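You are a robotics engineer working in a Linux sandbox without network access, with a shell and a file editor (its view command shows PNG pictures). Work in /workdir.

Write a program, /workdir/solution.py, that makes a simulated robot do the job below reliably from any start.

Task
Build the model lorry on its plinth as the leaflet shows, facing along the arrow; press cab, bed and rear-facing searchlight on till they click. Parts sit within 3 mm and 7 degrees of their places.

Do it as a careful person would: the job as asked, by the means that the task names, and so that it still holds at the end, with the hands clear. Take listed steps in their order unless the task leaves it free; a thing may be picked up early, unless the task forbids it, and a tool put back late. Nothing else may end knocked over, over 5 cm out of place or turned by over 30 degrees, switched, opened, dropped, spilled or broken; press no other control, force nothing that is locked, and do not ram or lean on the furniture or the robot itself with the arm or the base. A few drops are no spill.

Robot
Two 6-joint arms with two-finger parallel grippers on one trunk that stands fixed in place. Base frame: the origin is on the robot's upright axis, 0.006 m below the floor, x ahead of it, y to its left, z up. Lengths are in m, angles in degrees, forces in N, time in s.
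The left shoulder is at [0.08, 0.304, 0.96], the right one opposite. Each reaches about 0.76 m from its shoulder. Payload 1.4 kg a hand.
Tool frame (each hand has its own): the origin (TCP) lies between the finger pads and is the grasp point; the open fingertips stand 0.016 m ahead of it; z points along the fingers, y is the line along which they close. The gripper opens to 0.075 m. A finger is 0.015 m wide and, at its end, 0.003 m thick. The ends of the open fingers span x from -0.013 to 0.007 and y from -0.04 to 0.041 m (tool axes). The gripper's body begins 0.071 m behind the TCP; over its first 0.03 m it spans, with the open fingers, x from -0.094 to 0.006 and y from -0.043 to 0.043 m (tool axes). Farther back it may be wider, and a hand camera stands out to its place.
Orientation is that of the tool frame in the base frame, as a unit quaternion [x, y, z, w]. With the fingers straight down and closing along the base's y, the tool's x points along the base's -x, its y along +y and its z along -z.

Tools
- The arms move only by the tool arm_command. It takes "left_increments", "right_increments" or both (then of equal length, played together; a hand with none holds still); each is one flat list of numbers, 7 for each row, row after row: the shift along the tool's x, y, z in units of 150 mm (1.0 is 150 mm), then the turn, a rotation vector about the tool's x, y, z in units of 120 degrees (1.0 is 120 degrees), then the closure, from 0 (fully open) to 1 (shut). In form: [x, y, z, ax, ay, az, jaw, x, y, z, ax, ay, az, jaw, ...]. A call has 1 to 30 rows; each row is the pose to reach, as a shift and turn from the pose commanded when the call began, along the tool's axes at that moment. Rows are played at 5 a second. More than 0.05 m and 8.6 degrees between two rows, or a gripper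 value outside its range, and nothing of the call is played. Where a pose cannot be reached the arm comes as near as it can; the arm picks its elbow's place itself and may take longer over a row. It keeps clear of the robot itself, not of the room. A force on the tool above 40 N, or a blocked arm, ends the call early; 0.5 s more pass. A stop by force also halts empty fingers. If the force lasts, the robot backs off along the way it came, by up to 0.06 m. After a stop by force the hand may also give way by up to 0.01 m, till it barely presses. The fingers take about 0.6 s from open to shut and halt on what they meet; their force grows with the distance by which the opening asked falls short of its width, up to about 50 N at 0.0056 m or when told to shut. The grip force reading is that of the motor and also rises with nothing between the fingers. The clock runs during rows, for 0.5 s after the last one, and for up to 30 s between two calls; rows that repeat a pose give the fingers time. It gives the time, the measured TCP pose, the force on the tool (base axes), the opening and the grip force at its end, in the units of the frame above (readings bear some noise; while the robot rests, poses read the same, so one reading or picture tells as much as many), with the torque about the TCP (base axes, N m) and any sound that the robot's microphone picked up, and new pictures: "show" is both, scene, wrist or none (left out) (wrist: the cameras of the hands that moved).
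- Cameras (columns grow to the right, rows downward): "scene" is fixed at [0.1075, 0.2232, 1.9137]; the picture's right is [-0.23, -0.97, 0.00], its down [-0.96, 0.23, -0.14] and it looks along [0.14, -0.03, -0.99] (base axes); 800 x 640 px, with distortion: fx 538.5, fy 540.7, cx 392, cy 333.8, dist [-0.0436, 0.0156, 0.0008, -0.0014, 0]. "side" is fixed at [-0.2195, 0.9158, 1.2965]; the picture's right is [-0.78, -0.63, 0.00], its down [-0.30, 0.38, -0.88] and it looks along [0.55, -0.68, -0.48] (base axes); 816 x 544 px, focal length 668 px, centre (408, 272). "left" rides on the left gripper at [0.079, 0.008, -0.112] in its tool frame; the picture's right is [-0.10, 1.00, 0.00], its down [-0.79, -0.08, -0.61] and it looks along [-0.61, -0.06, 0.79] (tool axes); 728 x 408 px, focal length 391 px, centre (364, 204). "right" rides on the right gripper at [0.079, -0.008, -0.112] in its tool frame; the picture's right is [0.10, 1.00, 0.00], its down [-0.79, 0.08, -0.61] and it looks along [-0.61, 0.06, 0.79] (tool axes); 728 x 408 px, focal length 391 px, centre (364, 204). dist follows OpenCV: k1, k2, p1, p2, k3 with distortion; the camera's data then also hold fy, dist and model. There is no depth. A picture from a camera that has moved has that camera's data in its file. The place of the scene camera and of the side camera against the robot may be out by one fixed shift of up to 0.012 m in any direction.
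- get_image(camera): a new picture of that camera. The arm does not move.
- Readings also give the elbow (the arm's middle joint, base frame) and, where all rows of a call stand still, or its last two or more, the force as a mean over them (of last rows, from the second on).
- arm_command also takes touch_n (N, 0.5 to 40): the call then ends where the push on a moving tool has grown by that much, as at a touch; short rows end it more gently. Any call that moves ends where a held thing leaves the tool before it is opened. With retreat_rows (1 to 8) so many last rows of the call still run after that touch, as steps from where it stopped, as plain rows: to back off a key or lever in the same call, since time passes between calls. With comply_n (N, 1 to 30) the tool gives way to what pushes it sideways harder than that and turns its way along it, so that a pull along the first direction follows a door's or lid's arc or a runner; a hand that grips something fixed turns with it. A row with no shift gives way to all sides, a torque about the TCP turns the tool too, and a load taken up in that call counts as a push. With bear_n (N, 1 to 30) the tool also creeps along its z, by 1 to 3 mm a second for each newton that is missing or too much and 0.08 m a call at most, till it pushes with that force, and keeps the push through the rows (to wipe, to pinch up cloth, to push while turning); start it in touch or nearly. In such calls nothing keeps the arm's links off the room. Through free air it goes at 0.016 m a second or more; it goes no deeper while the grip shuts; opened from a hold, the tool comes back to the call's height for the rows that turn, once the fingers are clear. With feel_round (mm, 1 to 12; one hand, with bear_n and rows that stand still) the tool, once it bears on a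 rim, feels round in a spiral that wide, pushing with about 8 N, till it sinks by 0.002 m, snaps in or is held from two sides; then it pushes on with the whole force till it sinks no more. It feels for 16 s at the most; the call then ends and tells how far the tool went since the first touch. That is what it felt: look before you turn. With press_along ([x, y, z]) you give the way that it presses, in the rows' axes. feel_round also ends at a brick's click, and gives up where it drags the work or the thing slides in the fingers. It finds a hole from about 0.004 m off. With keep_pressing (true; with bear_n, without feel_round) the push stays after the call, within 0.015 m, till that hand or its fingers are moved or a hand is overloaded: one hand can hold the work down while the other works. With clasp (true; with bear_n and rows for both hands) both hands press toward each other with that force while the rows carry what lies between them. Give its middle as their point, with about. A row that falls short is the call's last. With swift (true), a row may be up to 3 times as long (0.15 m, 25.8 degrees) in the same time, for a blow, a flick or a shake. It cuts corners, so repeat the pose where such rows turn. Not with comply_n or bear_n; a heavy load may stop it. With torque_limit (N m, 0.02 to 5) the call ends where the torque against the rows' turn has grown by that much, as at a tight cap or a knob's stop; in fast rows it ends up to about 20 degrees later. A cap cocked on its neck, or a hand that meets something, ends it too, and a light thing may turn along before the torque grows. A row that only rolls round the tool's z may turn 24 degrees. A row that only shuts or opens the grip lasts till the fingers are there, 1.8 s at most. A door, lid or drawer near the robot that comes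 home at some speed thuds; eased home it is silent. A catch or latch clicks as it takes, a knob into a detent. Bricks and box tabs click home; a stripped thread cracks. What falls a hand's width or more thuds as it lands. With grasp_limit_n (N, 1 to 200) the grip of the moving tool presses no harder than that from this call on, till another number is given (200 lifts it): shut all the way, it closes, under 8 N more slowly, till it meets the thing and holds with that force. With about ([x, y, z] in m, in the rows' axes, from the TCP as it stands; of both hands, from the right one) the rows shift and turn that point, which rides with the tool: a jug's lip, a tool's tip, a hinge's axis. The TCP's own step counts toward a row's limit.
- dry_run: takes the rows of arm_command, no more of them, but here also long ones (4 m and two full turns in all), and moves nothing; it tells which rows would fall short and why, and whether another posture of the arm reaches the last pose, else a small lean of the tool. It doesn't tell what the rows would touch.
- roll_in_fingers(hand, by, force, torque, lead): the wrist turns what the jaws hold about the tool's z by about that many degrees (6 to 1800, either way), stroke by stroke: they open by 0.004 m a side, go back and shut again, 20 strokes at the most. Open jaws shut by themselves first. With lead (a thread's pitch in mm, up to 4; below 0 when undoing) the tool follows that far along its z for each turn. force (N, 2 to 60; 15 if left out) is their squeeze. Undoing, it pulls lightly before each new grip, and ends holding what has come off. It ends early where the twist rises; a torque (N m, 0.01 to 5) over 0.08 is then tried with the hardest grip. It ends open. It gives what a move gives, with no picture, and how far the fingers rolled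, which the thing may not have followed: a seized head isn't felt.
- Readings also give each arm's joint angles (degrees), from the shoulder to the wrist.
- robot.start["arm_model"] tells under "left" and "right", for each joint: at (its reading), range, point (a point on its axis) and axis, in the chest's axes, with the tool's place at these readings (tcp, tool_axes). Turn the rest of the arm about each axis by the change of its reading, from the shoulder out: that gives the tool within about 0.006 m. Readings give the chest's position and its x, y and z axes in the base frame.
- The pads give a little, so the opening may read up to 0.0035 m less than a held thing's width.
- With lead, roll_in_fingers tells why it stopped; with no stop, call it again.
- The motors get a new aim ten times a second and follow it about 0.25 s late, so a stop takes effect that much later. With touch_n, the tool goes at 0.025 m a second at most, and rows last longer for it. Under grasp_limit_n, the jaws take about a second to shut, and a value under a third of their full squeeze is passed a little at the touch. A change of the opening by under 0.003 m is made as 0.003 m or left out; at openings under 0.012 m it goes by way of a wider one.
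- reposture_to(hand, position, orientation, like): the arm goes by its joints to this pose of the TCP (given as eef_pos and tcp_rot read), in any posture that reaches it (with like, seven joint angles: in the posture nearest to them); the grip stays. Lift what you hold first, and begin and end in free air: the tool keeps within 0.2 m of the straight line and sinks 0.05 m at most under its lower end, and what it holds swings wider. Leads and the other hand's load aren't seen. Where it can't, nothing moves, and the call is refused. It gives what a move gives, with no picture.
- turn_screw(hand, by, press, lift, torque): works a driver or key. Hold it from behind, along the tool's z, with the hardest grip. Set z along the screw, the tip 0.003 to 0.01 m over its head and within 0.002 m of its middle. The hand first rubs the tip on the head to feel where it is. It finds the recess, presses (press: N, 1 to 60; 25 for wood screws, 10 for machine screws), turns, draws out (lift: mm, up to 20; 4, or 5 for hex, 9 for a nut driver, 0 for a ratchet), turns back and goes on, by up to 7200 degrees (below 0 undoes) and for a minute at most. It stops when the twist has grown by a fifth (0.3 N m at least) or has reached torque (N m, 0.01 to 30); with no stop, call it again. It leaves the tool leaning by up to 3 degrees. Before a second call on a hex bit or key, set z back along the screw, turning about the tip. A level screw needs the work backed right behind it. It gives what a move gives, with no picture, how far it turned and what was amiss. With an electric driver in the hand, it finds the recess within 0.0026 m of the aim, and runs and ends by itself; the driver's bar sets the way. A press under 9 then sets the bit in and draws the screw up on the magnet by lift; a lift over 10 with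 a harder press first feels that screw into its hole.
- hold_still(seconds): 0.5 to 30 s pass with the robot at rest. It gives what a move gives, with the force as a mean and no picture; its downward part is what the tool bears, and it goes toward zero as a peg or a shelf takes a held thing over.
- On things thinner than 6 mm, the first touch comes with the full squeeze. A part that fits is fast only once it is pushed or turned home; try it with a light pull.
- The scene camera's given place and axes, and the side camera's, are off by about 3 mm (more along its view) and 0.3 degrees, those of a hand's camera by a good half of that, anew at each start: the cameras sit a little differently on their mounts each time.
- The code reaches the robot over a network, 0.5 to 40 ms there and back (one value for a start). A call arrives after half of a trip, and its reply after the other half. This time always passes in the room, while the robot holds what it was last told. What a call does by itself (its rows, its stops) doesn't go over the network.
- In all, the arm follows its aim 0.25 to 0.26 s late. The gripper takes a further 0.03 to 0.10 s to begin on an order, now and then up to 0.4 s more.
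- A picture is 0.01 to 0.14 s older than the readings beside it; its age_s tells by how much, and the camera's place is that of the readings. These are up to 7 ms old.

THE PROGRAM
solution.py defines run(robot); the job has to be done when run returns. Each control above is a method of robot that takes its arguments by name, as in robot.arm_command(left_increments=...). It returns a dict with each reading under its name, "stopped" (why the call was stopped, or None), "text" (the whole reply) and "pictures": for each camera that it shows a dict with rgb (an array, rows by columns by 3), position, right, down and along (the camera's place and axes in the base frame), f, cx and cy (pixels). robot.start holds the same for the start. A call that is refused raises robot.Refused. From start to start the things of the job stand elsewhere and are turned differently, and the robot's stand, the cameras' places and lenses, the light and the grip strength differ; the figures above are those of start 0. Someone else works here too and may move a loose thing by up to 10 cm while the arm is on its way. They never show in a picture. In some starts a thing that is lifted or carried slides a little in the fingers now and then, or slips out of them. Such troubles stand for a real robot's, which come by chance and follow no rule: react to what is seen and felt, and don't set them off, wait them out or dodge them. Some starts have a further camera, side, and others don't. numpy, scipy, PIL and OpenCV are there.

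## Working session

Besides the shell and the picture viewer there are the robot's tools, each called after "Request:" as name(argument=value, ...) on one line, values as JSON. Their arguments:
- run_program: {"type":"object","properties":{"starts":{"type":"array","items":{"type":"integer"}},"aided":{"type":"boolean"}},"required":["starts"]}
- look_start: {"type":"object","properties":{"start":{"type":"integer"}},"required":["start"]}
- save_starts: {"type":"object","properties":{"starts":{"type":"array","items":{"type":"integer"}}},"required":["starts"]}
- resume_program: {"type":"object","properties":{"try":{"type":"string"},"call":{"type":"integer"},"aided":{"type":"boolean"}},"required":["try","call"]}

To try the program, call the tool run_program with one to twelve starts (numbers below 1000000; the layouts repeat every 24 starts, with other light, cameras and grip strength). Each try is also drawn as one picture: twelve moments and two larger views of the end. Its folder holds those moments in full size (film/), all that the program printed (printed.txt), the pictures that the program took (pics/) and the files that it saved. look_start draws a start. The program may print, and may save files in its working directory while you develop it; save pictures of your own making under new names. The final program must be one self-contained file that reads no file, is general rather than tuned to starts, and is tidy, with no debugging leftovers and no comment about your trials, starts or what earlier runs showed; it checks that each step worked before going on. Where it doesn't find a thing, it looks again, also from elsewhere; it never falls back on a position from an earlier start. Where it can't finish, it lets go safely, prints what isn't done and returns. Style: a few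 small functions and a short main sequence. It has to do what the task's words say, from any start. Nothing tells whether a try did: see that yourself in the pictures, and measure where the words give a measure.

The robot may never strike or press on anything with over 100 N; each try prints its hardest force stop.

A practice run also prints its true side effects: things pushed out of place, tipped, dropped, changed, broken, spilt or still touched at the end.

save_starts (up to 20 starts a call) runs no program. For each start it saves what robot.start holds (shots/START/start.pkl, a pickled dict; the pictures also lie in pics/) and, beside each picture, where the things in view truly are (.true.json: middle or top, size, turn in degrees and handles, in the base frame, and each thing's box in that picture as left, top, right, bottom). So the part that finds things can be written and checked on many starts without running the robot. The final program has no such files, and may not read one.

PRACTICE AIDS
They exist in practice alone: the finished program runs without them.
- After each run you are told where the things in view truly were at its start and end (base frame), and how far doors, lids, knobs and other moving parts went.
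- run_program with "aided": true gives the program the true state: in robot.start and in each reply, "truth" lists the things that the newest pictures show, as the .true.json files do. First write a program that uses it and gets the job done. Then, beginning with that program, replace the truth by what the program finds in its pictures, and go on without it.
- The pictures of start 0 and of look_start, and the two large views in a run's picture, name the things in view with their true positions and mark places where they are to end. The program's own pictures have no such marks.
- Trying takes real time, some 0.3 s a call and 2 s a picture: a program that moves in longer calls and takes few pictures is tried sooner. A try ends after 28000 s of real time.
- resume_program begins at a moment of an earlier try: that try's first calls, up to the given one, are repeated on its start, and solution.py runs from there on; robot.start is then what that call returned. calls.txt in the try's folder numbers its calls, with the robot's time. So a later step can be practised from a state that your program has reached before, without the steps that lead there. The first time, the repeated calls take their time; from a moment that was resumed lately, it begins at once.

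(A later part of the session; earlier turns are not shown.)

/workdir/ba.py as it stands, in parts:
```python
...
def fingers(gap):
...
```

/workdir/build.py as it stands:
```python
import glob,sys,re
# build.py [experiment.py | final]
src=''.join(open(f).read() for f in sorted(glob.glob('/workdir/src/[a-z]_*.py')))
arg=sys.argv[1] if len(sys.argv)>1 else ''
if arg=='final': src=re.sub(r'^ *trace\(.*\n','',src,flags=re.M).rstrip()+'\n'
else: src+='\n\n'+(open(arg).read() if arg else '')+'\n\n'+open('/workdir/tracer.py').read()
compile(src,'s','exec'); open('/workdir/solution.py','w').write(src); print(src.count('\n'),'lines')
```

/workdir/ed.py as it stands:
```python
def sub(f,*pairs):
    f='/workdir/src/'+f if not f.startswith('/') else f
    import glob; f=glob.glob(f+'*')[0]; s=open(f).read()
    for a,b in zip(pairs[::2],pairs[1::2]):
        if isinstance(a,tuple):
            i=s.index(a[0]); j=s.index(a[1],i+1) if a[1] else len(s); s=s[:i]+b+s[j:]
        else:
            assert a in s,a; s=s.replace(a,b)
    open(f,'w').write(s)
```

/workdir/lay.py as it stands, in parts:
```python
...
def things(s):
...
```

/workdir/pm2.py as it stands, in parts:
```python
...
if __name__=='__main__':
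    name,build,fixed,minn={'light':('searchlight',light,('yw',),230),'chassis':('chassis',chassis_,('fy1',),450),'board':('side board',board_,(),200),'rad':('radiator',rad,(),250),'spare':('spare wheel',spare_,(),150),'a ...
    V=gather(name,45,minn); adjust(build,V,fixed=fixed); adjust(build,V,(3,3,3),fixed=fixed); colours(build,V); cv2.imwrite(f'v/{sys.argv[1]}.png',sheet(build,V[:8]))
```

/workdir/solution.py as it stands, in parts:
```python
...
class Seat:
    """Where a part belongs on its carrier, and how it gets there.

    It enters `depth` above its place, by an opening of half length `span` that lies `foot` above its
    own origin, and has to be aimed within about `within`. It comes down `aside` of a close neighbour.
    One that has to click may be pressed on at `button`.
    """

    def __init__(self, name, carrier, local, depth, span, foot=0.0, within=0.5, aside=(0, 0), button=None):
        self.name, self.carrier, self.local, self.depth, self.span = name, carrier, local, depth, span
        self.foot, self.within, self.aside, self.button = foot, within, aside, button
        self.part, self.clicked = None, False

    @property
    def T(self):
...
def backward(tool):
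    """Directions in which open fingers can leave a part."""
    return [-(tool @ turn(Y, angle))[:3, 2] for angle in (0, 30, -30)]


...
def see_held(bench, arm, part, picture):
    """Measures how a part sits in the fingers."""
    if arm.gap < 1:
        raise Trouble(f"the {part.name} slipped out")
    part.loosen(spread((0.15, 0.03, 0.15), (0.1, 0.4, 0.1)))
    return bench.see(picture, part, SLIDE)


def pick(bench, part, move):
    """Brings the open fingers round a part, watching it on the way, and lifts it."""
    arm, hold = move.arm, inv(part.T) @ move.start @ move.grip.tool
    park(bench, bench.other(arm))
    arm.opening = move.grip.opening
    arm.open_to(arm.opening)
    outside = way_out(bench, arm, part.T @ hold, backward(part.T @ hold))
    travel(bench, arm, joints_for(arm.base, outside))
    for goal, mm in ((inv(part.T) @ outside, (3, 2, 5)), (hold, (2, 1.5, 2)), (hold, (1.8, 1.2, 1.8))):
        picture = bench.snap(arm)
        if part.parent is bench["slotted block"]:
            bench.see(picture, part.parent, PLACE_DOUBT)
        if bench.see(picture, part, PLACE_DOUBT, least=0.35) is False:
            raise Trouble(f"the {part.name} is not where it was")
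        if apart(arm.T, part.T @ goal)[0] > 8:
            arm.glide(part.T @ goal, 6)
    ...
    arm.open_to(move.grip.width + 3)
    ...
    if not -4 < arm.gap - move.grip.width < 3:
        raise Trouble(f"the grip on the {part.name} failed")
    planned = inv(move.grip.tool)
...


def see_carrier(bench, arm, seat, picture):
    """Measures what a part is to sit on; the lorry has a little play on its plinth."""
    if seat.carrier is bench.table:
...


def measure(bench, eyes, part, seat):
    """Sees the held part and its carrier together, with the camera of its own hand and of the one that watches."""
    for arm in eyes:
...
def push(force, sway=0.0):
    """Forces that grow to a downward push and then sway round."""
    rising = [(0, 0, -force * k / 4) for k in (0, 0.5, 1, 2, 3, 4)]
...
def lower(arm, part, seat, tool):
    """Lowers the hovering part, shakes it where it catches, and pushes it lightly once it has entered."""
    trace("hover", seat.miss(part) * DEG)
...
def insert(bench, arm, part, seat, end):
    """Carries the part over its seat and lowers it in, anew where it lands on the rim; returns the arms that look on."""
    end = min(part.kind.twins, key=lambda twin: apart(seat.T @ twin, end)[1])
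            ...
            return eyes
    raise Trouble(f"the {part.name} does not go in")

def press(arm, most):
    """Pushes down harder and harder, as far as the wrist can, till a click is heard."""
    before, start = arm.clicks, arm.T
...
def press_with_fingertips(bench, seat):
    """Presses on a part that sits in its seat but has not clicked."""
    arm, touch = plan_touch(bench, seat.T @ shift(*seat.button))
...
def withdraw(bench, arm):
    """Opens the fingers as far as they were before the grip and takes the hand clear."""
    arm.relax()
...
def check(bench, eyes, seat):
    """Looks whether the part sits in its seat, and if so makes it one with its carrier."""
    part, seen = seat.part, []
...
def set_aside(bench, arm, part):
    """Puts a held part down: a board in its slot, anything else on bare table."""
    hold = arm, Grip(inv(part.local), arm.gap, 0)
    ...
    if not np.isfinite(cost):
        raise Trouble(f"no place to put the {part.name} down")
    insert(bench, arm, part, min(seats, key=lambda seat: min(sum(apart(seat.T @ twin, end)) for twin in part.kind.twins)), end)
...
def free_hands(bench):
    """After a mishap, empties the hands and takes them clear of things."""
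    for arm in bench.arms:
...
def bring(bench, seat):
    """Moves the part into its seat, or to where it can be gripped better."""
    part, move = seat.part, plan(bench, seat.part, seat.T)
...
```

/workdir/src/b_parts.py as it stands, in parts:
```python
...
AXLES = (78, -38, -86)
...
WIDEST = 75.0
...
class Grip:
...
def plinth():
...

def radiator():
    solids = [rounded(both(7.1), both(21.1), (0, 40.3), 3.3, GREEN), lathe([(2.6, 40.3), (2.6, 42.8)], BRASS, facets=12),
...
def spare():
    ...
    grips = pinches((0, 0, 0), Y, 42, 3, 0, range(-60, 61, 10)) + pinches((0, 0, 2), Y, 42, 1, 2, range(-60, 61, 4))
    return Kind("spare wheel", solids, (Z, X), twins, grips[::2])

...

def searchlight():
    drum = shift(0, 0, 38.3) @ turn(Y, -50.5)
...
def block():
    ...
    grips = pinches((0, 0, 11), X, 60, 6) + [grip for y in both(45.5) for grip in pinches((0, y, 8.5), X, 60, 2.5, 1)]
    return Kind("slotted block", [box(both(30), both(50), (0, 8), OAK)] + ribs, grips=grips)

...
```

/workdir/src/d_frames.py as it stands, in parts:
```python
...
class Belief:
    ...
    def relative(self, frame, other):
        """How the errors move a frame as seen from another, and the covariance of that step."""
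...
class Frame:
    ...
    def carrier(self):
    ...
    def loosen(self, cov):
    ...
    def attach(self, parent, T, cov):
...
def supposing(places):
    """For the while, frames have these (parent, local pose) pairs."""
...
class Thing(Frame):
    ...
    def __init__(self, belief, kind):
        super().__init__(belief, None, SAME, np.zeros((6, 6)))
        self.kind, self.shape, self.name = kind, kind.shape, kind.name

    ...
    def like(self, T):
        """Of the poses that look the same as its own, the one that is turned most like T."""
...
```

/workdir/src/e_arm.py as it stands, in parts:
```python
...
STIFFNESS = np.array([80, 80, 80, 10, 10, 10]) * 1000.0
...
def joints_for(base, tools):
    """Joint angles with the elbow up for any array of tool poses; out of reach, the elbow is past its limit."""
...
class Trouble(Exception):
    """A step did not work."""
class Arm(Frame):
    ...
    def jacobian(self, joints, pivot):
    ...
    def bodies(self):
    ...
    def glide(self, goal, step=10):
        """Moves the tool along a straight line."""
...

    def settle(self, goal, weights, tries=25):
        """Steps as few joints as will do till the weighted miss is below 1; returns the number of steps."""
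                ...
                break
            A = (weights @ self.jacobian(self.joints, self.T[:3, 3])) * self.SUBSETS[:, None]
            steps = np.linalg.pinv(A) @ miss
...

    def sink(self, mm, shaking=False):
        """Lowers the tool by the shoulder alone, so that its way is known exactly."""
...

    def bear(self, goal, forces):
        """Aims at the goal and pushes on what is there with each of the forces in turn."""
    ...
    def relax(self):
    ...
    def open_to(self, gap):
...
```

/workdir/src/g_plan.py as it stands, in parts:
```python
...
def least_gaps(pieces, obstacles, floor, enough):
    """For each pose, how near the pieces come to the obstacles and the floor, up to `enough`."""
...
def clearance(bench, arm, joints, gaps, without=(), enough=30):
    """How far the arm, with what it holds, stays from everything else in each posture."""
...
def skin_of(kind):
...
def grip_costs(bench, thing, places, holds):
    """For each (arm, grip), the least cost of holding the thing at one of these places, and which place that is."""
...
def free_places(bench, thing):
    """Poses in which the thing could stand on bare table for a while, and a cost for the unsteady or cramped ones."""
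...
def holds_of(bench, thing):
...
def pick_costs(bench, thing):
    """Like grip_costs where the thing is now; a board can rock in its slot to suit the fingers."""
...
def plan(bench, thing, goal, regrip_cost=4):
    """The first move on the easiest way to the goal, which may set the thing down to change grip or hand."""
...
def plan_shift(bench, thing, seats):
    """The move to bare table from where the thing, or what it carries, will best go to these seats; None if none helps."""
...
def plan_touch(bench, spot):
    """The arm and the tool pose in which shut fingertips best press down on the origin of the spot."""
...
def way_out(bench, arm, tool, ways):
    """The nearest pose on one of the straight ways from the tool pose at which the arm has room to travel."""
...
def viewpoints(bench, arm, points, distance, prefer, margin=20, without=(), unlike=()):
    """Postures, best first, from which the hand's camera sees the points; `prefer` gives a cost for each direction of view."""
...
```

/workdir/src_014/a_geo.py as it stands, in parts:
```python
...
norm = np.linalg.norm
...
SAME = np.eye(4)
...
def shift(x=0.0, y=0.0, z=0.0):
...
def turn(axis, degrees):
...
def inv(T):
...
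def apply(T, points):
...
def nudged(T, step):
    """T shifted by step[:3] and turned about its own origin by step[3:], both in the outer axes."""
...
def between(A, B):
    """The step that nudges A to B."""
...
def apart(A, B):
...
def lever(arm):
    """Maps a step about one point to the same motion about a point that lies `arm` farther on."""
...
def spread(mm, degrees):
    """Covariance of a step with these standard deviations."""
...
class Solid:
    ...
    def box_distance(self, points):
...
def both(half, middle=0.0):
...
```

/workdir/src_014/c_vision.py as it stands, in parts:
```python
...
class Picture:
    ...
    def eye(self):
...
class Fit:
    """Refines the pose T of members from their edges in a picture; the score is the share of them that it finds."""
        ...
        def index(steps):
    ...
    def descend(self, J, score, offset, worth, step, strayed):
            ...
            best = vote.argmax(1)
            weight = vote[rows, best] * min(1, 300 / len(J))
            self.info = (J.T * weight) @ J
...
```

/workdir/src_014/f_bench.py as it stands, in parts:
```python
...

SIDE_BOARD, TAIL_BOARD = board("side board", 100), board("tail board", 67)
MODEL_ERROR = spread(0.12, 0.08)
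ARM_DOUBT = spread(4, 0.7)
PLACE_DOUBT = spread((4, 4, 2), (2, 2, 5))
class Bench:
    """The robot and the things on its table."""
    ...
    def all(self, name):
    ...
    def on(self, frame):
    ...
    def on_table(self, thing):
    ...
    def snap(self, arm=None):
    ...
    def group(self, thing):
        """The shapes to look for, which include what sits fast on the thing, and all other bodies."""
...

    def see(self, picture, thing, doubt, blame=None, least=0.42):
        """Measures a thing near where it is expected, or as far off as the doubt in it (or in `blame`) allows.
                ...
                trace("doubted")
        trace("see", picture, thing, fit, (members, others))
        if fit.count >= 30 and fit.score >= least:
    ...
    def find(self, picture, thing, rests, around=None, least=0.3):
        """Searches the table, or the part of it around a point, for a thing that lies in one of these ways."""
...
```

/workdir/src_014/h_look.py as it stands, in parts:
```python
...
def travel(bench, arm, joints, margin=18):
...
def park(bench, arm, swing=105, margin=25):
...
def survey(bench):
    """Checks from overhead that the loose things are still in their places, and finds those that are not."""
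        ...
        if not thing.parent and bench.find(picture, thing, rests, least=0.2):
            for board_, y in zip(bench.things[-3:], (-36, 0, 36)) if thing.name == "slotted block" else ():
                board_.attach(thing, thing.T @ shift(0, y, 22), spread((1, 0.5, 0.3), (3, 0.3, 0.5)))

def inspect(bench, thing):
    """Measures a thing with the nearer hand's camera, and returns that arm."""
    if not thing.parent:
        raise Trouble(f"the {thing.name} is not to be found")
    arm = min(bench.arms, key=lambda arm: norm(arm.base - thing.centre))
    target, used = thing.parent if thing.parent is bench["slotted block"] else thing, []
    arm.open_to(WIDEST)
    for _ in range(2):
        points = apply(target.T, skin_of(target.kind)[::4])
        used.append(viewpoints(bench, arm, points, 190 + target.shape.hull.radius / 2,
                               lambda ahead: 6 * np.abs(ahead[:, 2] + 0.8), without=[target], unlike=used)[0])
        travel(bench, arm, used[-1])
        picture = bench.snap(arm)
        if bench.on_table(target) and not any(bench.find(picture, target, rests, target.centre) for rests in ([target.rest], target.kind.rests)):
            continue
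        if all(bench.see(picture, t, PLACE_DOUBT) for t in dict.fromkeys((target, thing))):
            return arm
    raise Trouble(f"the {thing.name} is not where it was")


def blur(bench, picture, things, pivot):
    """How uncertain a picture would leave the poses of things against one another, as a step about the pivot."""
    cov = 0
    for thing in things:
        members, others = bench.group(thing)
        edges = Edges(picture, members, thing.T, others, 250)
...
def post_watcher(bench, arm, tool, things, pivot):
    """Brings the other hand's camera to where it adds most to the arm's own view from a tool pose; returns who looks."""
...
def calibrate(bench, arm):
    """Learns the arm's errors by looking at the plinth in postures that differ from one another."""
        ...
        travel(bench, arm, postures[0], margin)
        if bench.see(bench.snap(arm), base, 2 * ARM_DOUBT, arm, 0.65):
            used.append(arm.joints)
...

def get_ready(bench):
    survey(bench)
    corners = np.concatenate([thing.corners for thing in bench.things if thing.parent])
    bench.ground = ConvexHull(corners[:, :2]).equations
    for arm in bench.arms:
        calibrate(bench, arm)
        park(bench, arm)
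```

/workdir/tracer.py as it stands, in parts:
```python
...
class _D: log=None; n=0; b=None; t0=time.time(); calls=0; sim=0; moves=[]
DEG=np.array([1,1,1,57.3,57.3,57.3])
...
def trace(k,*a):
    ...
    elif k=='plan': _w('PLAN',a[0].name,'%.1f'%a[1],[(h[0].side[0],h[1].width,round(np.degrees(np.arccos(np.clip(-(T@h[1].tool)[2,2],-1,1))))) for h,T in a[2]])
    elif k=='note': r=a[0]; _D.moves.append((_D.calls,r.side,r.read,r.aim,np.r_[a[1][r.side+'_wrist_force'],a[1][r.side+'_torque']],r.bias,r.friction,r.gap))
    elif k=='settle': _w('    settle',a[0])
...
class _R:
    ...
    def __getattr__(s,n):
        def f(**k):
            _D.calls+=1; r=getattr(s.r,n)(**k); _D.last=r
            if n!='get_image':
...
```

```bash
cd /workdir && python3 - <<'E'
from ed import sub
sub('c_',"min(1, 300 / len(J))","min(1, 100 / len(J))")
sub('f_',("    def see(self","        trace(\"see\""),'''    def see(self, picture, thing, doubts=None, least=0.42):
        """Measures a thing near where it is expected, or as far off as the doubts in some frames allow.

        Returns whether it is there, or None where too little of it would show.
        """
        (members, others), doubts = self.group(thing), doubts or {thing: PLACE_DOUBT}
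        H, cov = self.belief.relative(thing, picture.frame)
        fit = Fit(picture, members, thing.T, cov + 4 * MODEL_ERROR, others)
        step = between(thing.T, fit.T)
        surprised = step @ fit.prior @ step > 18
        if fit.count >= 60 and (surprised or fit.score < 0.75):
            wide = cov + sum(H[:, frame.slot] @ doubt @ H[:, frame.slot].T for frame, doubt in doubts.items())
            other = Fit(picture, members, thing.T, wide + 4 * MODEL_ERROR, others)
            if other.score > max(fit.score + (-0.02 if surprised else 0.04 + 10 / fit.count), least + 15 / fit.count):
                fit, cov = other, wide
                for frame, doubt in doubts.items():
                    frame.loosen(doubt)
                trace("doubted")
''')
sub('e_',("    def settle(self","            A = (weights"),'''    def settle(self, goal, weights, tries=12):
        """Steps as few joints as will do till the weighted miss is below 1; returns the number of steps."""
        extra = np.zeros(6)
        for count in range(tries):
            miss = weights @ between(self.T, goal)
            trace("settle", miss)
            if norm(miss) < 1 + 0.04 * count or (extra > 0.7 * self.friction).any():
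                break
''',
("    def sink(self","    def bear("),'''    def sink(self, mm, shakes=0):
        """Lowers the tool by the shoulder alone, so that its way is known exactly; the wrist may shake more and more."""
        high = self.read + self.bias + self.friction * (0, 1, 0, 0, 0, 0)
        low = high + np.eye(6)[1] * mm / abs(self.jacobian(self.joints, self.T[:3, 3])[2, 1])
        if shakes:
            wobble = [(0, 0, 0, np.cos(a), np.sin(a), np.sin(1.7 * a)) for a in 0.85 * np.arange(shakes)]
            self.play([*np.linspace(high, low, shakes) + np.linspace(1.4, 2.8, shakes)[:, None] * self.friction * wobble, low, low])
        else:
            self.play([*np.linspace(self.aim, low, 5)[2:], low])

''')
sub('h_',"bench.see(bench.snap(arm), base, 2 * ARM_DOUBT, arm, 0.65)","bench.see(bench.snap(arm), base, {arm: 2 * ARM_DOUBT}, 0.65)",
("def inspect(","def blur("),'''def inspect(bench, thing):
    """Measures a thing with the nearer hand's camera, and returns that arm."""
    if not thing.parent:
        raise Trouble(f"the {thing.name} is not to be found")
    arm = min(bench.arms, key=lambda arm: norm(arm.base - thing.centre))
    target, used = thing.parent if thing.parent is bench["slotted block"] else thing, []
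    turned_either_way = target is bench["slotted block"] and not bench.on(target)
    arm.open_to(WIDEST)
    for _ in range(2):
        used += list(viewpoints(bench, arm, apply(target.T, skin_of(target.kind)[::4]), 190 + target.shape.hull.radius / 2,
                                lambda ahead: 6 * np.abs(ahead[:, 2] + 0.8), without=[target], unlike=used)[:1])
        if not used:
            raise Trouble(f"no view of the {thing.name}")
        travel(bench, arm, used[-1])
        picture = bench.snap(arm)
        if bench.on_table(target) and not turned_either_way:
            tries = ([target.rest], 0.3), (target.kind.rests, 0.17)
            if not any(bench.find(picture, target, rests, target.centre, least) for rests, least in tries):
                continue
        if all(bench.see(picture, each) for each in dict.fromkeys((target, thing))):
            return arm
    raise Trouble(f"the {thing.name} is not where it was")


''')
E
cat > src/i_work.py <<'E'
# ---------------------------------------------------------------- handling the parts

PADS = np.array([-1, 0, 10])
SLIDE = spread((4, 0.1, 4), (0.5, 8, 0.4))
SEARCH_OFFSETS = [(0, 0), (0, 0), (0, 0.9), (0, -0.9), (0.9, 0), (-0.9, 0), (0, 0)]


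class Seat:
    """Where a part belongs on its carrier, and how it gets there.

    It enters `depth` above its place, by an opening of half length `span` that lies `foot` above its own
    origin, and has to be aimed within about `within` along and across the carrier. Next to a close neighbour
    it comes down ahead (`aside` 1) or behind (-1). One that has to click may be pressed on at `button`.
    """

    def __init__(self, name, carrier, local, depth, span, foot=0.0, within=(0.55, 0.55), aside=0, button=None, part=None):
        self.name, self.carrier, self.local, self.depth, self.span = name, carrier, local, depth, span
        self.foot, self.within, self.aside, self.button = foot, within, aside, button
        self.part, self.clicked, self.earlier = part, False, []

    @property
    def T(self):
        return self.carrier.T @ self.local

    @property
    def miss(self):
        """The step from the seat to its part, in the carrier's axes."""
        return between(self.local, inv(self.carrier.T) @ self.part.like(self.T))

    def holds(self, mm, degrees):
        """Whether the part is this near; till it has clicked, it rests a little higher."""
        miss = self.miss
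        miss[2] -= np.clip(miss[2], 0, 3) * bool(self.button and not self.clicked)
        return norm(miss[:3]) < mm and np.degrees(norm(miss[3:])) < degrees

    @property
    def filled(self):
        return self.part.parent is self.carrier and self.holds(20, 15)

    @property
    def done(self):
        return self.filled and (self.clicked or not self.button)

    def outlook(self, bench):
        """What each hold will cost at the pick and at the seat, once the parts before this one are on."""
        with supposing({seat.part: (seat.carrier, seat.local) for seat in self.earlier}):
            last = grip_costs(bench, self.part, self.T @ self.part.kind.twins, holds_of(bench, self.part))[0]
            return pick_costs(bench, self.part)[0], last

    def effort(self, first, last):
        """The cost of the easiest way here; a board does not stand by itself for a change of grip."""
        return np.minimum((first + last).min(-1), first.min(-1) + last.min() + (np.inf if "board" in self.name else 10))


def leaflet_steps(bench):
    base, frame, bed_ = bench["plinth"], bench["chassis"], bench["bed"]
    seats = [*[Seat("axle", base, shift(x, 0, 21), 1.5, 30, -21, (0.6, 0.6)) for x in (AXLES[0], AXLES[2], AXLES[1])],
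             Seat("chassis", base, shift(0, 0, 40.4), 12, 80, -25, (0.7, 0.7)),
             Seat("bonnet", frame, shift(75.9), 8.1, 20),
             Seat("radiator", frame, shift(107.4), 8.1, 20, aside=1),
             Seat("cab", frame, shift(28.3), 8.1, 20, aside=-1, button=(0, 0, 66)),
             Seat("bed", frame, shift(-58), 8.1, 30, aside=-1, button=(-2, 0, 16.1)),
             Seat("spare wheel", bed_, shift(-18.55, 0, 23.1), 18.4, 3, -7),
             *[Seat("side board", bed_, shift(2.85, y, 30.1), 16, 50, -14, (0.9, 0.6), aside=-1) for y in both(40.25)],
             Seat("tail board", bed_, shift(-54, 0, 30.1) @ turn(Z, 90), 16, 33, -14, (0.6, 0.9)),
             Seat("searchlight", bed_, shift(23.65, 0, 32), 8.3, 12, button=(0, 0, 59))]
    for k, seat in enumerate(seats):
        seat.earlier = seats[:k]
        left = [thing for thing in bench.all(seat.name) if all(thing is not other.part for other in seats)]
        seat.part = min(left, key=lambda thing: norm(thing.centre - apply(base.T, seat.local[:3, 3])))
    return seats


def table_seat(bench, part, T):
    return Seat(part.name, bench.table, inv(bench.table.T) @ T, 0, 40, within=(4, 4), part=part)


def backward(tool):
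    """Directions in which open fingers can leave a part."""
    return [-(tool @ turn(Y, angle))[:3, 2] for angle in (0, 30, -30)]


def tolerance(mm, degrees, axes=SAME):
    return np.linalg.inv(np.sqrt(spread(mm, degrees))) @ np.kron(np.eye(2), axes[:3, :3].T)


def about_pads(part, cov):
    """The uncertainty of a held part that may move so much about the finger pads."""
    carry = lever(part.local[:3, 3] - PADS)
    return carry @ cov @ carry.T


def see_held(bench, arm, part, picture):
    """Measures how a part sits in the fingers."""
    if arm.gap < 1:
        raise Trouble(f"the {part.name} slipped out")
    part.loosen(about_pads(part, spread((0.15, 0.02, 0.15), (0.05, 0.4, 0.05))))
    return bench.see(picture, part, {part: about_pads(part, SLIDE)})


def pick(bench, part, move):
    """Brings the open fingers round a part, watching it on the way, and lifts it."""
    arm, hold = move.arm, inv(part.T) @ move.start @ move.grip.tool
    park(bench, bench.other(arm))
    arm.opening = move.grip.opening
    arm.open_to(arm.opening)
    outside = way_out(bench, arm, part.T @ hold, backward(part.T @ hold))
    travel(bench, arm, joints_for(arm.base, outside))
    for goal, mm in ((inv(part.T) @ outside, (3, 2, 5)), (hold, (2, 1.5, 2)), (hold, (1.8, 1.2, 1.8))):
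        picture = bench.snap(arm)
        if part.parent is bench["slotted block"]:
            bench.see(picture, part.parent)
        if bench.see(picture, part, least=0.3) is False:
            raise Trouble(f"the {part.name} is not where it was")
        if apart(arm.T, part.T @ goal)[0] > 8:
            arm.glide(part.T @ goal, 6)
        arm.settle(part.T @ goal, tolerance(mm, (2, 2.5, 2), arm.T), 10)
    arm.open_to(move.grip.width + 3)
    arm.open_to(0)
    trace("gripped", arm.gap, move.grip.width, between(hold, inv(part.T) @ arm.T) * DEG)
    if not -4 < arm.gap - move.grip.width < 3:
        raise Trouble(f"the grip on the {part.name} failed")
    planned = move.grip.tool @ shift(*PADS)
    slid = between(SAME, inv(planned) @ inv(part.like(arm.T @ inv(move.grip.tool))) @ arm.T @ shift(*PADS)) * (1, 0, 1, 0, 1, 0)
    part.attach(arm, arm.T @ shift(*PADS) @ inv(planned @ nudged(SAME, slid)), 0)
    part.loosen(about_pads(part, spread((0.6, 0.15, 0.6), (0.3, 1.2, 0.25))))
    arm.glide(way_out(bench, arm, arm.T, [Z]), 5)
    see_held(bench, arm, part, bench.snap(arm))


def see_carrier(bench, arm, seat, picture):
    """Measures what a part is to sit on; the lorry has a little play on its plinth."""
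    if seat.carrier is bench.table:
        return None
    doubts = {arm: 2 * ARM_DOUBT}
    if seat.carrier in (bench["chassis"], bench["bed"]):
        play = spread((0.3, 0.25, 0.02), (0.02, 0.02, 0.12))
        bench["chassis"].loosen(play)
        doubts[bench["chassis"]] = 50 * play
    return bench.see(picture, seat.carrier, doubts)


def measure(bench, eyes, seat):
    """Sees the held part and its carrier together, with the camera of its own hand and of the one that watches."""
    part, holder = seat.part, seat.part.parent
    for arm in eyes:
        picture = bench.snap(arm)
        if arm is holder:
            see_held(bench, arm, part, picture)
        see_carrier(bench, arm, seat, picture)
        if arm is not holder:
            bench.see(picture, part, {part: about_pads(part, SLIDE) / 2, holder: ARM_DOUBT})


def hover(arm, seat, tool, height=3.5, laxity=1):
    """Settles above the seat's entry, on the arc by which the shoulder will lower the part."""
    entry = shift(0, 0, seat.depth) @ tool
    foot = seat.T[:3, 3] + (seat.depth + seat.foot) * Z
    arc = arm.jacobian(arm.joints, foot)[:3, 1]
    shear = np.eye(6)
    shear[:2, 2] = -arc[:2] / arc[2]
    tilt, within = min(2.2, 90 / seat.part.shape.hull.radius), np.multiply(seat.within, laxity)
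    weights = tolerance((*within, 2.2), (tilt, tilt, np.degrees(within.min() / seat.span)), seat.carrier.T)
    return arm.settle(shift(*height * arc / arc[2]) @ entry, weights @ shear @ lever(foot - entry[:3, 3]))


def push(force, sway=0.0):
    """Forces that grow to a downward push and then sway round."""
    rising = [(0, 0, -force * k / 4) for k in (0, 0.5, 1, 2, 3, 4)]
    circling = [(sway * np.cos(a), sway * np.sin(a), -force) for a in np.arange(8 if sway else 0) * np.pi / 4]
    return np.array(rising + circling + rising[-1:])


def lower(arm, seat, tool):
    """Lowers the hovering part, shakes it where it catches, and pushes it lightly once it has entered."""
    trace("hover", seat.miss * DEG)
    arm.sink(seat.miss[2] - seat.depth + 3.5)
    trace("sunk", seat.miss * DEG)
    if seat.miss[2] > max(seat.depth - 2.5, 1):
        arm.sink(7, 24 if seat.depth > 2 else 0)
        trace("shaken", seat.miss * DEG)
    for force in (5, 7):
        if 1.5 < seat.miss[2] < seat.depth - 2:
            arm.bear(tool, push(force, 1.5))
            trace("bore", seat.miss * DEG)


def insert(bench, arm, seat, end):
    """Carries the part over its seat and lowers it in, anew where it lands on the rim; returns the arms that look on."""
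    part, eyes = seat.part, [arm]
    end = min(part.kind.twins, key=lambda twin: apart(seat.T @ twin, end)[1])

    def tool(x=0.0, y=0.0, z=0.0):
        return shift(*seat.carrier.T[:3, :3] @ (x, y, z)) @ seat.T @ end @ inv(part.local)

    travel(bench, arm, joints_for(arm.base, way_out(bench, arm, tool(8 * seat.aside, 0, seat.depth), [Z])))
    if seat.depth:
        eyes = post_watcher(bench, arm, tool(z=seat.depth + 4), [part, seat.carrier], apply(seat.T, (seat.depth + seat.foot) * Z))
    measure(bench, eyes, seat)
    if seat.aside:
        arm.glide(tool(8 * seat.aside, 0, seat.depth + 8), 5)
        measure(bench, eyes, seat)
        hover(arm, seat, tool(3 * seat.aside), 5, 2)
    for attempt, (x, y) in enumerate(SEARCH_OFFSETS):
        if attempt or not seat.aside:
            arm.glide(tool(seat.aside, 0, seat.depth + 7), 5)
        for _ in range(4):
            measure(bench, eyes, seat)
            if not hover(arm, seat, tool(x + 0.3 * seat.aside, y)):
                break
        lower(arm, seat, tool())
        measure(bench, eyes, seat)
        trace("LOWERED", part.name, attempt, seat.miss * DEG)
        if seat.holds(2.5, 6) if seat.depth else seat.miss[2] < 3:
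            return eyes
    raise Trouble(f"the {part.name} does not go in")


def press(arm, most):
    """Pushes down harder and harder, as far as the wrist can, till a click is heard."""
    before, start = arm.clicks, arm.T
    most = min(most, 0.27 / np.abs(arm.jacobian(arm.joints, arm.T[:3, 3])[2] / STIFFNESS).max())
    for low, high in itertools.pairwise(np.linspace(4, most, 7)):
        arm.bear(shift(0, 0, -0.5) @ arm.T, np.linspace(low, high, 4)[:, None] * -Z)
        trace("pressed", high, between(start, arm.T) * DEG, _D.last[arm.side + "_wrist_force"])
        if arm.clicks > before or apart(start, arm.T)[0] > 9:
            break
    return arm.clicks > before


def press_with_fingertips(bench, seat):
    """Presses on a part that sits in its seat but has not clicked."""
    arm, touch = plan_touch(bench, seat.T @ shift(*seat.button))
    touch = inv(seat.T) @ touch
    park(bench, bench.other(arm))
    arm.opening = 0
    arm.open_to(0)
    travel(bench, arm, joints_for(arm.base, way_out(bench, arm, seat.T @ touch, [Z])))
    for height in (None, 6, 6):
        picture = bench.snap(arm)
        see_carrier(bench, arm, seat, picture)
        bench.see(picture, seat.part, {arm: ARM_DOUBT})
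        goal = shift(0, 0, height or (arm.T - seat.T @ touch)[2, 3]) @ seat.T @ touch
        if apart(arm.T, goal)[0] > 8:
            arm.glide(goal, 5)
        arm.settle(goal, tolerance((1.2, 1.2, 2.5), 4))
    arm.bear(seat.T @ touch, push(4))
    seat.clicked = press(arm, 36)
    withdraw(bench, arm)


def withdraw(bench, arm):
    """Opens the fingers as far as they were before the grip and takes the hand clear."""
    arm.relax()
    arm.open_to(min(arm.gap + 4, arm.opening))
    arm.open_to(arm.opening)
    arm.glide(way_out(bench, arm, arm.T, backward(arm.T) + [Z]), 5)


def let_go(bench, arm, part):
    arm.relax()
    part.attach(bench.table, part.T, spread(1, 2))
    withdraw(bench, arm)


def check(bench, eyes, seat):
    """Looks whether the part sits in its seat, and if so makes it one with its carrier."""
    part, seen = seat.part, []
    for arm in eyes:
        picture = bench.snap(arm)
        seen.append([see_carrier(bench, arm, seat, picture), bench.see(picture, part, {part: PLACE_DOUBT + spread((0, 0, 5), 3)})])
    trace("PLACED", part.name, seen, "lorry", (bench["chassis"].parent is bench["plinth"]) and between(SAME, bench["chassis"].local)[[0, 1, 5]] * (1, 1, 57.3), seat.miss * DEG)
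    if any(map(all, seen)) and seat.holds(2.7, 6.5):
        snug = seat.carrier is bench["chassis"] or seat.button
        part.attach(seat.carrier, seat.T if snug else part.T, spread(0.2, 0.3))


def set_aside(bench, arm, part):
    """Puts a held part down: a board in its slot, anything else on bare table."""
    hold = arm, Grip(inv(part.local), arm.gap, 0)
    arm.glide(way_out(bench, arm, arm.T, [Z]), 5)
    park(bench, bench.other(arm))
    if part in bench.things[-3:]:
        slot = shift(0, 36 * (bench.things[-3:].index(part) - 1), 22)
        seats = [Seat(part.name, bench["slotted block"], slot, 9.3, 30, -14, (3, 0.7), part=part)]
    else:
        seats = [table_seat(bench, part, T) for T, cost in zip(*free_places(bench, part)) if cost < 4]
    places = np.array([seat.T for seat in seats]).reshape(-1, 1, 4, 4) @ part.kind.twins
    (cost,), (end,) = grip_costs(bench, part, places.reshape(-1, 4, 4), [hold])
    if not np.isfinite(cost):
        raise Trouble(f"no place to put the {part.name} down")
    insert(bench, arm, min(seats, key=lambda seat: min(sum(apart(seat.T @ twin, end)) for twin in part.kind.twins)), end)
    let_go(bench, arm, part)


def free_hands(bench):
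    """After a mishap, empties the hands and takes them clear of things."""
    for arm in bench.arms:
        for part in bench.on(arm):
            if arm.gap < 1:
                part.attach(bench.table, part.T, PLACE_DOUBT)
                part.local, part.parent = part.T, None
            else:
                set_aside(bench, arm, part)
        if clearance(bench, arm, arm.joints[None], arm.gap)[0] < 10:
            withdraw(bench, arm)


def carry_over(bench, thing, move):
    """Moves a thing from one place on the table to another."""
    pick(bench, thing, move)
    insert(bench, move.arm, table_seat(bench, thing, move.end), move.end)
    let_go(bench, move.arm, thing)


def bring(bench, seat):
    """Moves the part into its seat, or to where it can be gripped better."""
    move = plan(bench, seat.part, seat.T)
    if not move.final or seat.carrier is bench.table:
        return carry_over(bench, seat.part, move)
    pick(bench, seat.part, move)
    clicks = move.arm.clicks
    eyes = insert(bench, move.arm, seat, move.end)
    if seat.button:
        seat.clicked = move.arm.clicks > clicks or press(move.arm, 30)
    let_go(bench, move.arm, seat.part)
    check(bench, eyes, seat)
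    park(bench, bench.other(move.arm))


def advance(bench, seat):
    """Does whatever comes next for a seat, going by where its part is seen; returns whether the seat is done."""
    if not seat.filled:
        survey(bench)
        arm = inspect(bench, seat.part)
        if seat.depth and seat.holds(12, 20):
            check(bench, [arm], seat)
    if not seat.filled:
        bring(bench, seat)
    if seat.filled and not seat.done:
        press_with_fingertips(bench, seat)
    return seat.done


def awkward(bench, thing, seats):
    """Whether the block stands where its boards are hard to fit from, or a part where the lorry will hem it in."""
    if thing is bench["slotted block"]:
        return any(seat.effort(*seat.outlook(bench)) > 21 for seat in seats)
    return seats[0].outlook(bench)[0].min() > pick_costs(bench, thing)[0].min() + 6


def make_handy(bench, thing, seats):
    """Moves a thing to a better place on the table, if it needs one to go on to these seats."""
    survey(bench)
    inspect(bench, thing)
    move = awkward(bench, thing, seats) and plan_shift(bench, thing, seats)
    if move:
        carry_over(bench, thing, move)
    return True


def persist(bench, step, *details, tries=8):
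    """Repeats a step, through mishaps, till it reports success; returns whether it did."""
    for _ in range(tries):
        try:
            free_hands(bench)
            if step(bench, *details):
                return True
        except (Trouble, bench.robot.Refused) as trouble:
            trace("TROUBLE", trouble)
            print(f"Setback: {trouble}")
    return False


def clear_plinth(bench, seats):
    """Sees to the parts that lie close to the plinth while they are still easy to reach."""
    base = bench["plinth"]
    for seat in seats[4:]:
        if seat.part.parent is bench.table and base.shape.hull.box_distance(apply(inv(base.T), seat.part.corners)).min() < 30:
            persist(bench, make_handy, seat.part, [seat], tries=3)


def build(bench, seats):
    """Mounts the parts in their order, as far as that works; the boards' block ends where it stood."""
    block_, boards = bench["slotted block"], [seat for seat in seats if "board" in seat.name]
    home = None
    for seat in seats:
        if seat is boards[0]:
            home = table_seat(bench, block_, block_.T)
            persist(bench, make_handy, block_, boards, tries=3)
        if not persist(bench, advance, seat):
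            break
    if home and not persist(bench, advance, home, tries=4):
        print("Not done: putting the slotted block back")


def clear_hands(bench):
    """Leaves both hands empty and away from the table."""
    if not persist(bench, lambda _: True, tries=3):
        for arm in bench.arms:
            for part in bench.on(arm):
                with contextlib.suppress(Trouble, bench.robot.Refused):
                    arm.glide(shift(0, 0, -drop_height(bench, part)) @ arm.T, 5)
                with contextlib.suppress(Trouble, bench.robot.Refused):
                    let_go(bench, arm, part)
    for arm in bench.arms:
        persist(bench, park, arm, tries=2)


def drop_height(bench, part):
    """How far a held part is above whatever lies under it."""
    drops = np.arange(0, 400, 2)
    poses = np.array([shift(0, 0, -drop) @ part.T for drop in drops])
    gaps = least_gaps([(skin_of(part.kind), poses, 0)], bench.bodies([part, *bench.on(part), *bench.arms]), bench.table.T[2, 3], 5)
    return drops[(gaps < 0.5).argmax()]


E
cat > src/z_main.py <<'E'
def run(robot):
    bench = Bench(robot)
    if persist(bench, get_ready, tries=3):
        seats = leaflet_steps(bench)
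        clear_plinth(bench, seats)
        build(bench, seats)
        undone = [seat.name for seat in seats if not seat.done]
    else:
        undone = ["the whole lorry"]
    clear_hands(bench)
    print("Not done: " + ", ".join(undone) if undone else "The lorry is built.")
E
python3 - <<'E'
from ed import sub
sub('h_',("def get_ready",None),'''def get_ready(bench):
    """Finds the things, and learns the errors of both arms."""
    survey(bench)
    if not bench["plinth"].parent:
        raise Trouble("the plinth is not to be found")
    corners = np.concatenate([thing.corners for thing in bench.things if thing.parent])
    bench.ground = ConvexHull(corners[:, :2]).equations
    for arm in bench.arms:
        calibrate(bench, arm)
        park(bench, arm)
    return True


''')
sub('/workdir/tracer.py',"            _D.calls+=1; r=","            if _D.calls>=1700: raise RuntimeError('call cap')\n            _D.calls+=1; r=")
E
python3 build.py; grep -n "PLACE_DOUBT\|ARM_DOUBT" src/*.py | cut -c1-140
```

```text
2013 lines
src/f_bench.py:5:ARM_DOUBT = spread(4, 0.7)
src/f_bench.py:6:PLACE_DOUBT = spread((4, 4, 2), (2, 2, 5))
src/f_bench.py:57:        (members, others), doubts = self.group(thing), doubts or {thing: PLACE_DOUBT}
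src/h_look.py:92:        if bench.see(bench.snap(arm), base, {arm: 2 * ARM_DOUBT}, 0.65):
src/i_work.py:135:    doubts = {arm: 2 * ARM_DOUBT}
src/i_work.py:152:            bench.see(picture, part, {part: about_pads(part, SLIDE) / 2, holder: ARM_DOUBT})
src/i_work.py:242:        bench.see(picture, seat.part, {arm: ARM_DOUBT})
src/i_work.py:271:        seen.append([see_carrier(bench, arm, seat, picture), bench.see(picture, part, {part: PLACE_DOUBT + spread((0, 0, 5
src/i_work.py:301:                part.attach(bench.table, part.T, PLACE_DOUBT)
```

```bash
cd /workdir && python3 - <<'E'
from ed import sub
sub('i_',("    block_, boards = bench","def clear_hands"),'''    block_, boards = bench["slotted block"], [seat for seat in seats if "board" in seat.name]
    for seat in seats:
        if seat is boards[0]:
            persist(bench, make_handy, block_, boards, tries=3)
        if not persist(bench, advance, seat):
            break
    if block_.home and not persist(bench, advance, block_.home, tries=4):
        print("Not done: putting the slotted block back")


''','''    """Moves a thing from one place on the table to another."""
''','''    """Moves a thing from one place on the table to another."""
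    thing.home = thing.home or table_seat(bench, thing, thing.T)
''')
sub('d_',"self.kind, self.shape, self.name = kind, kind.shape, kind.name","self.kind, self.shape, self.name, self.home = kind, kind.shape, kind.name, None")
sub('h_',"""            for board_, y in zip(bench.things[-3:], (-36, 0, 36)) if thing.name == "slotted block" else ():""",
"""            for board_, y in zip(bench.things[-3:], (-36, 0, 36)) if thing.name == "slotted block" and not thing.home else ():""")
E
python3 build.py
```

```text
2012 lines
```

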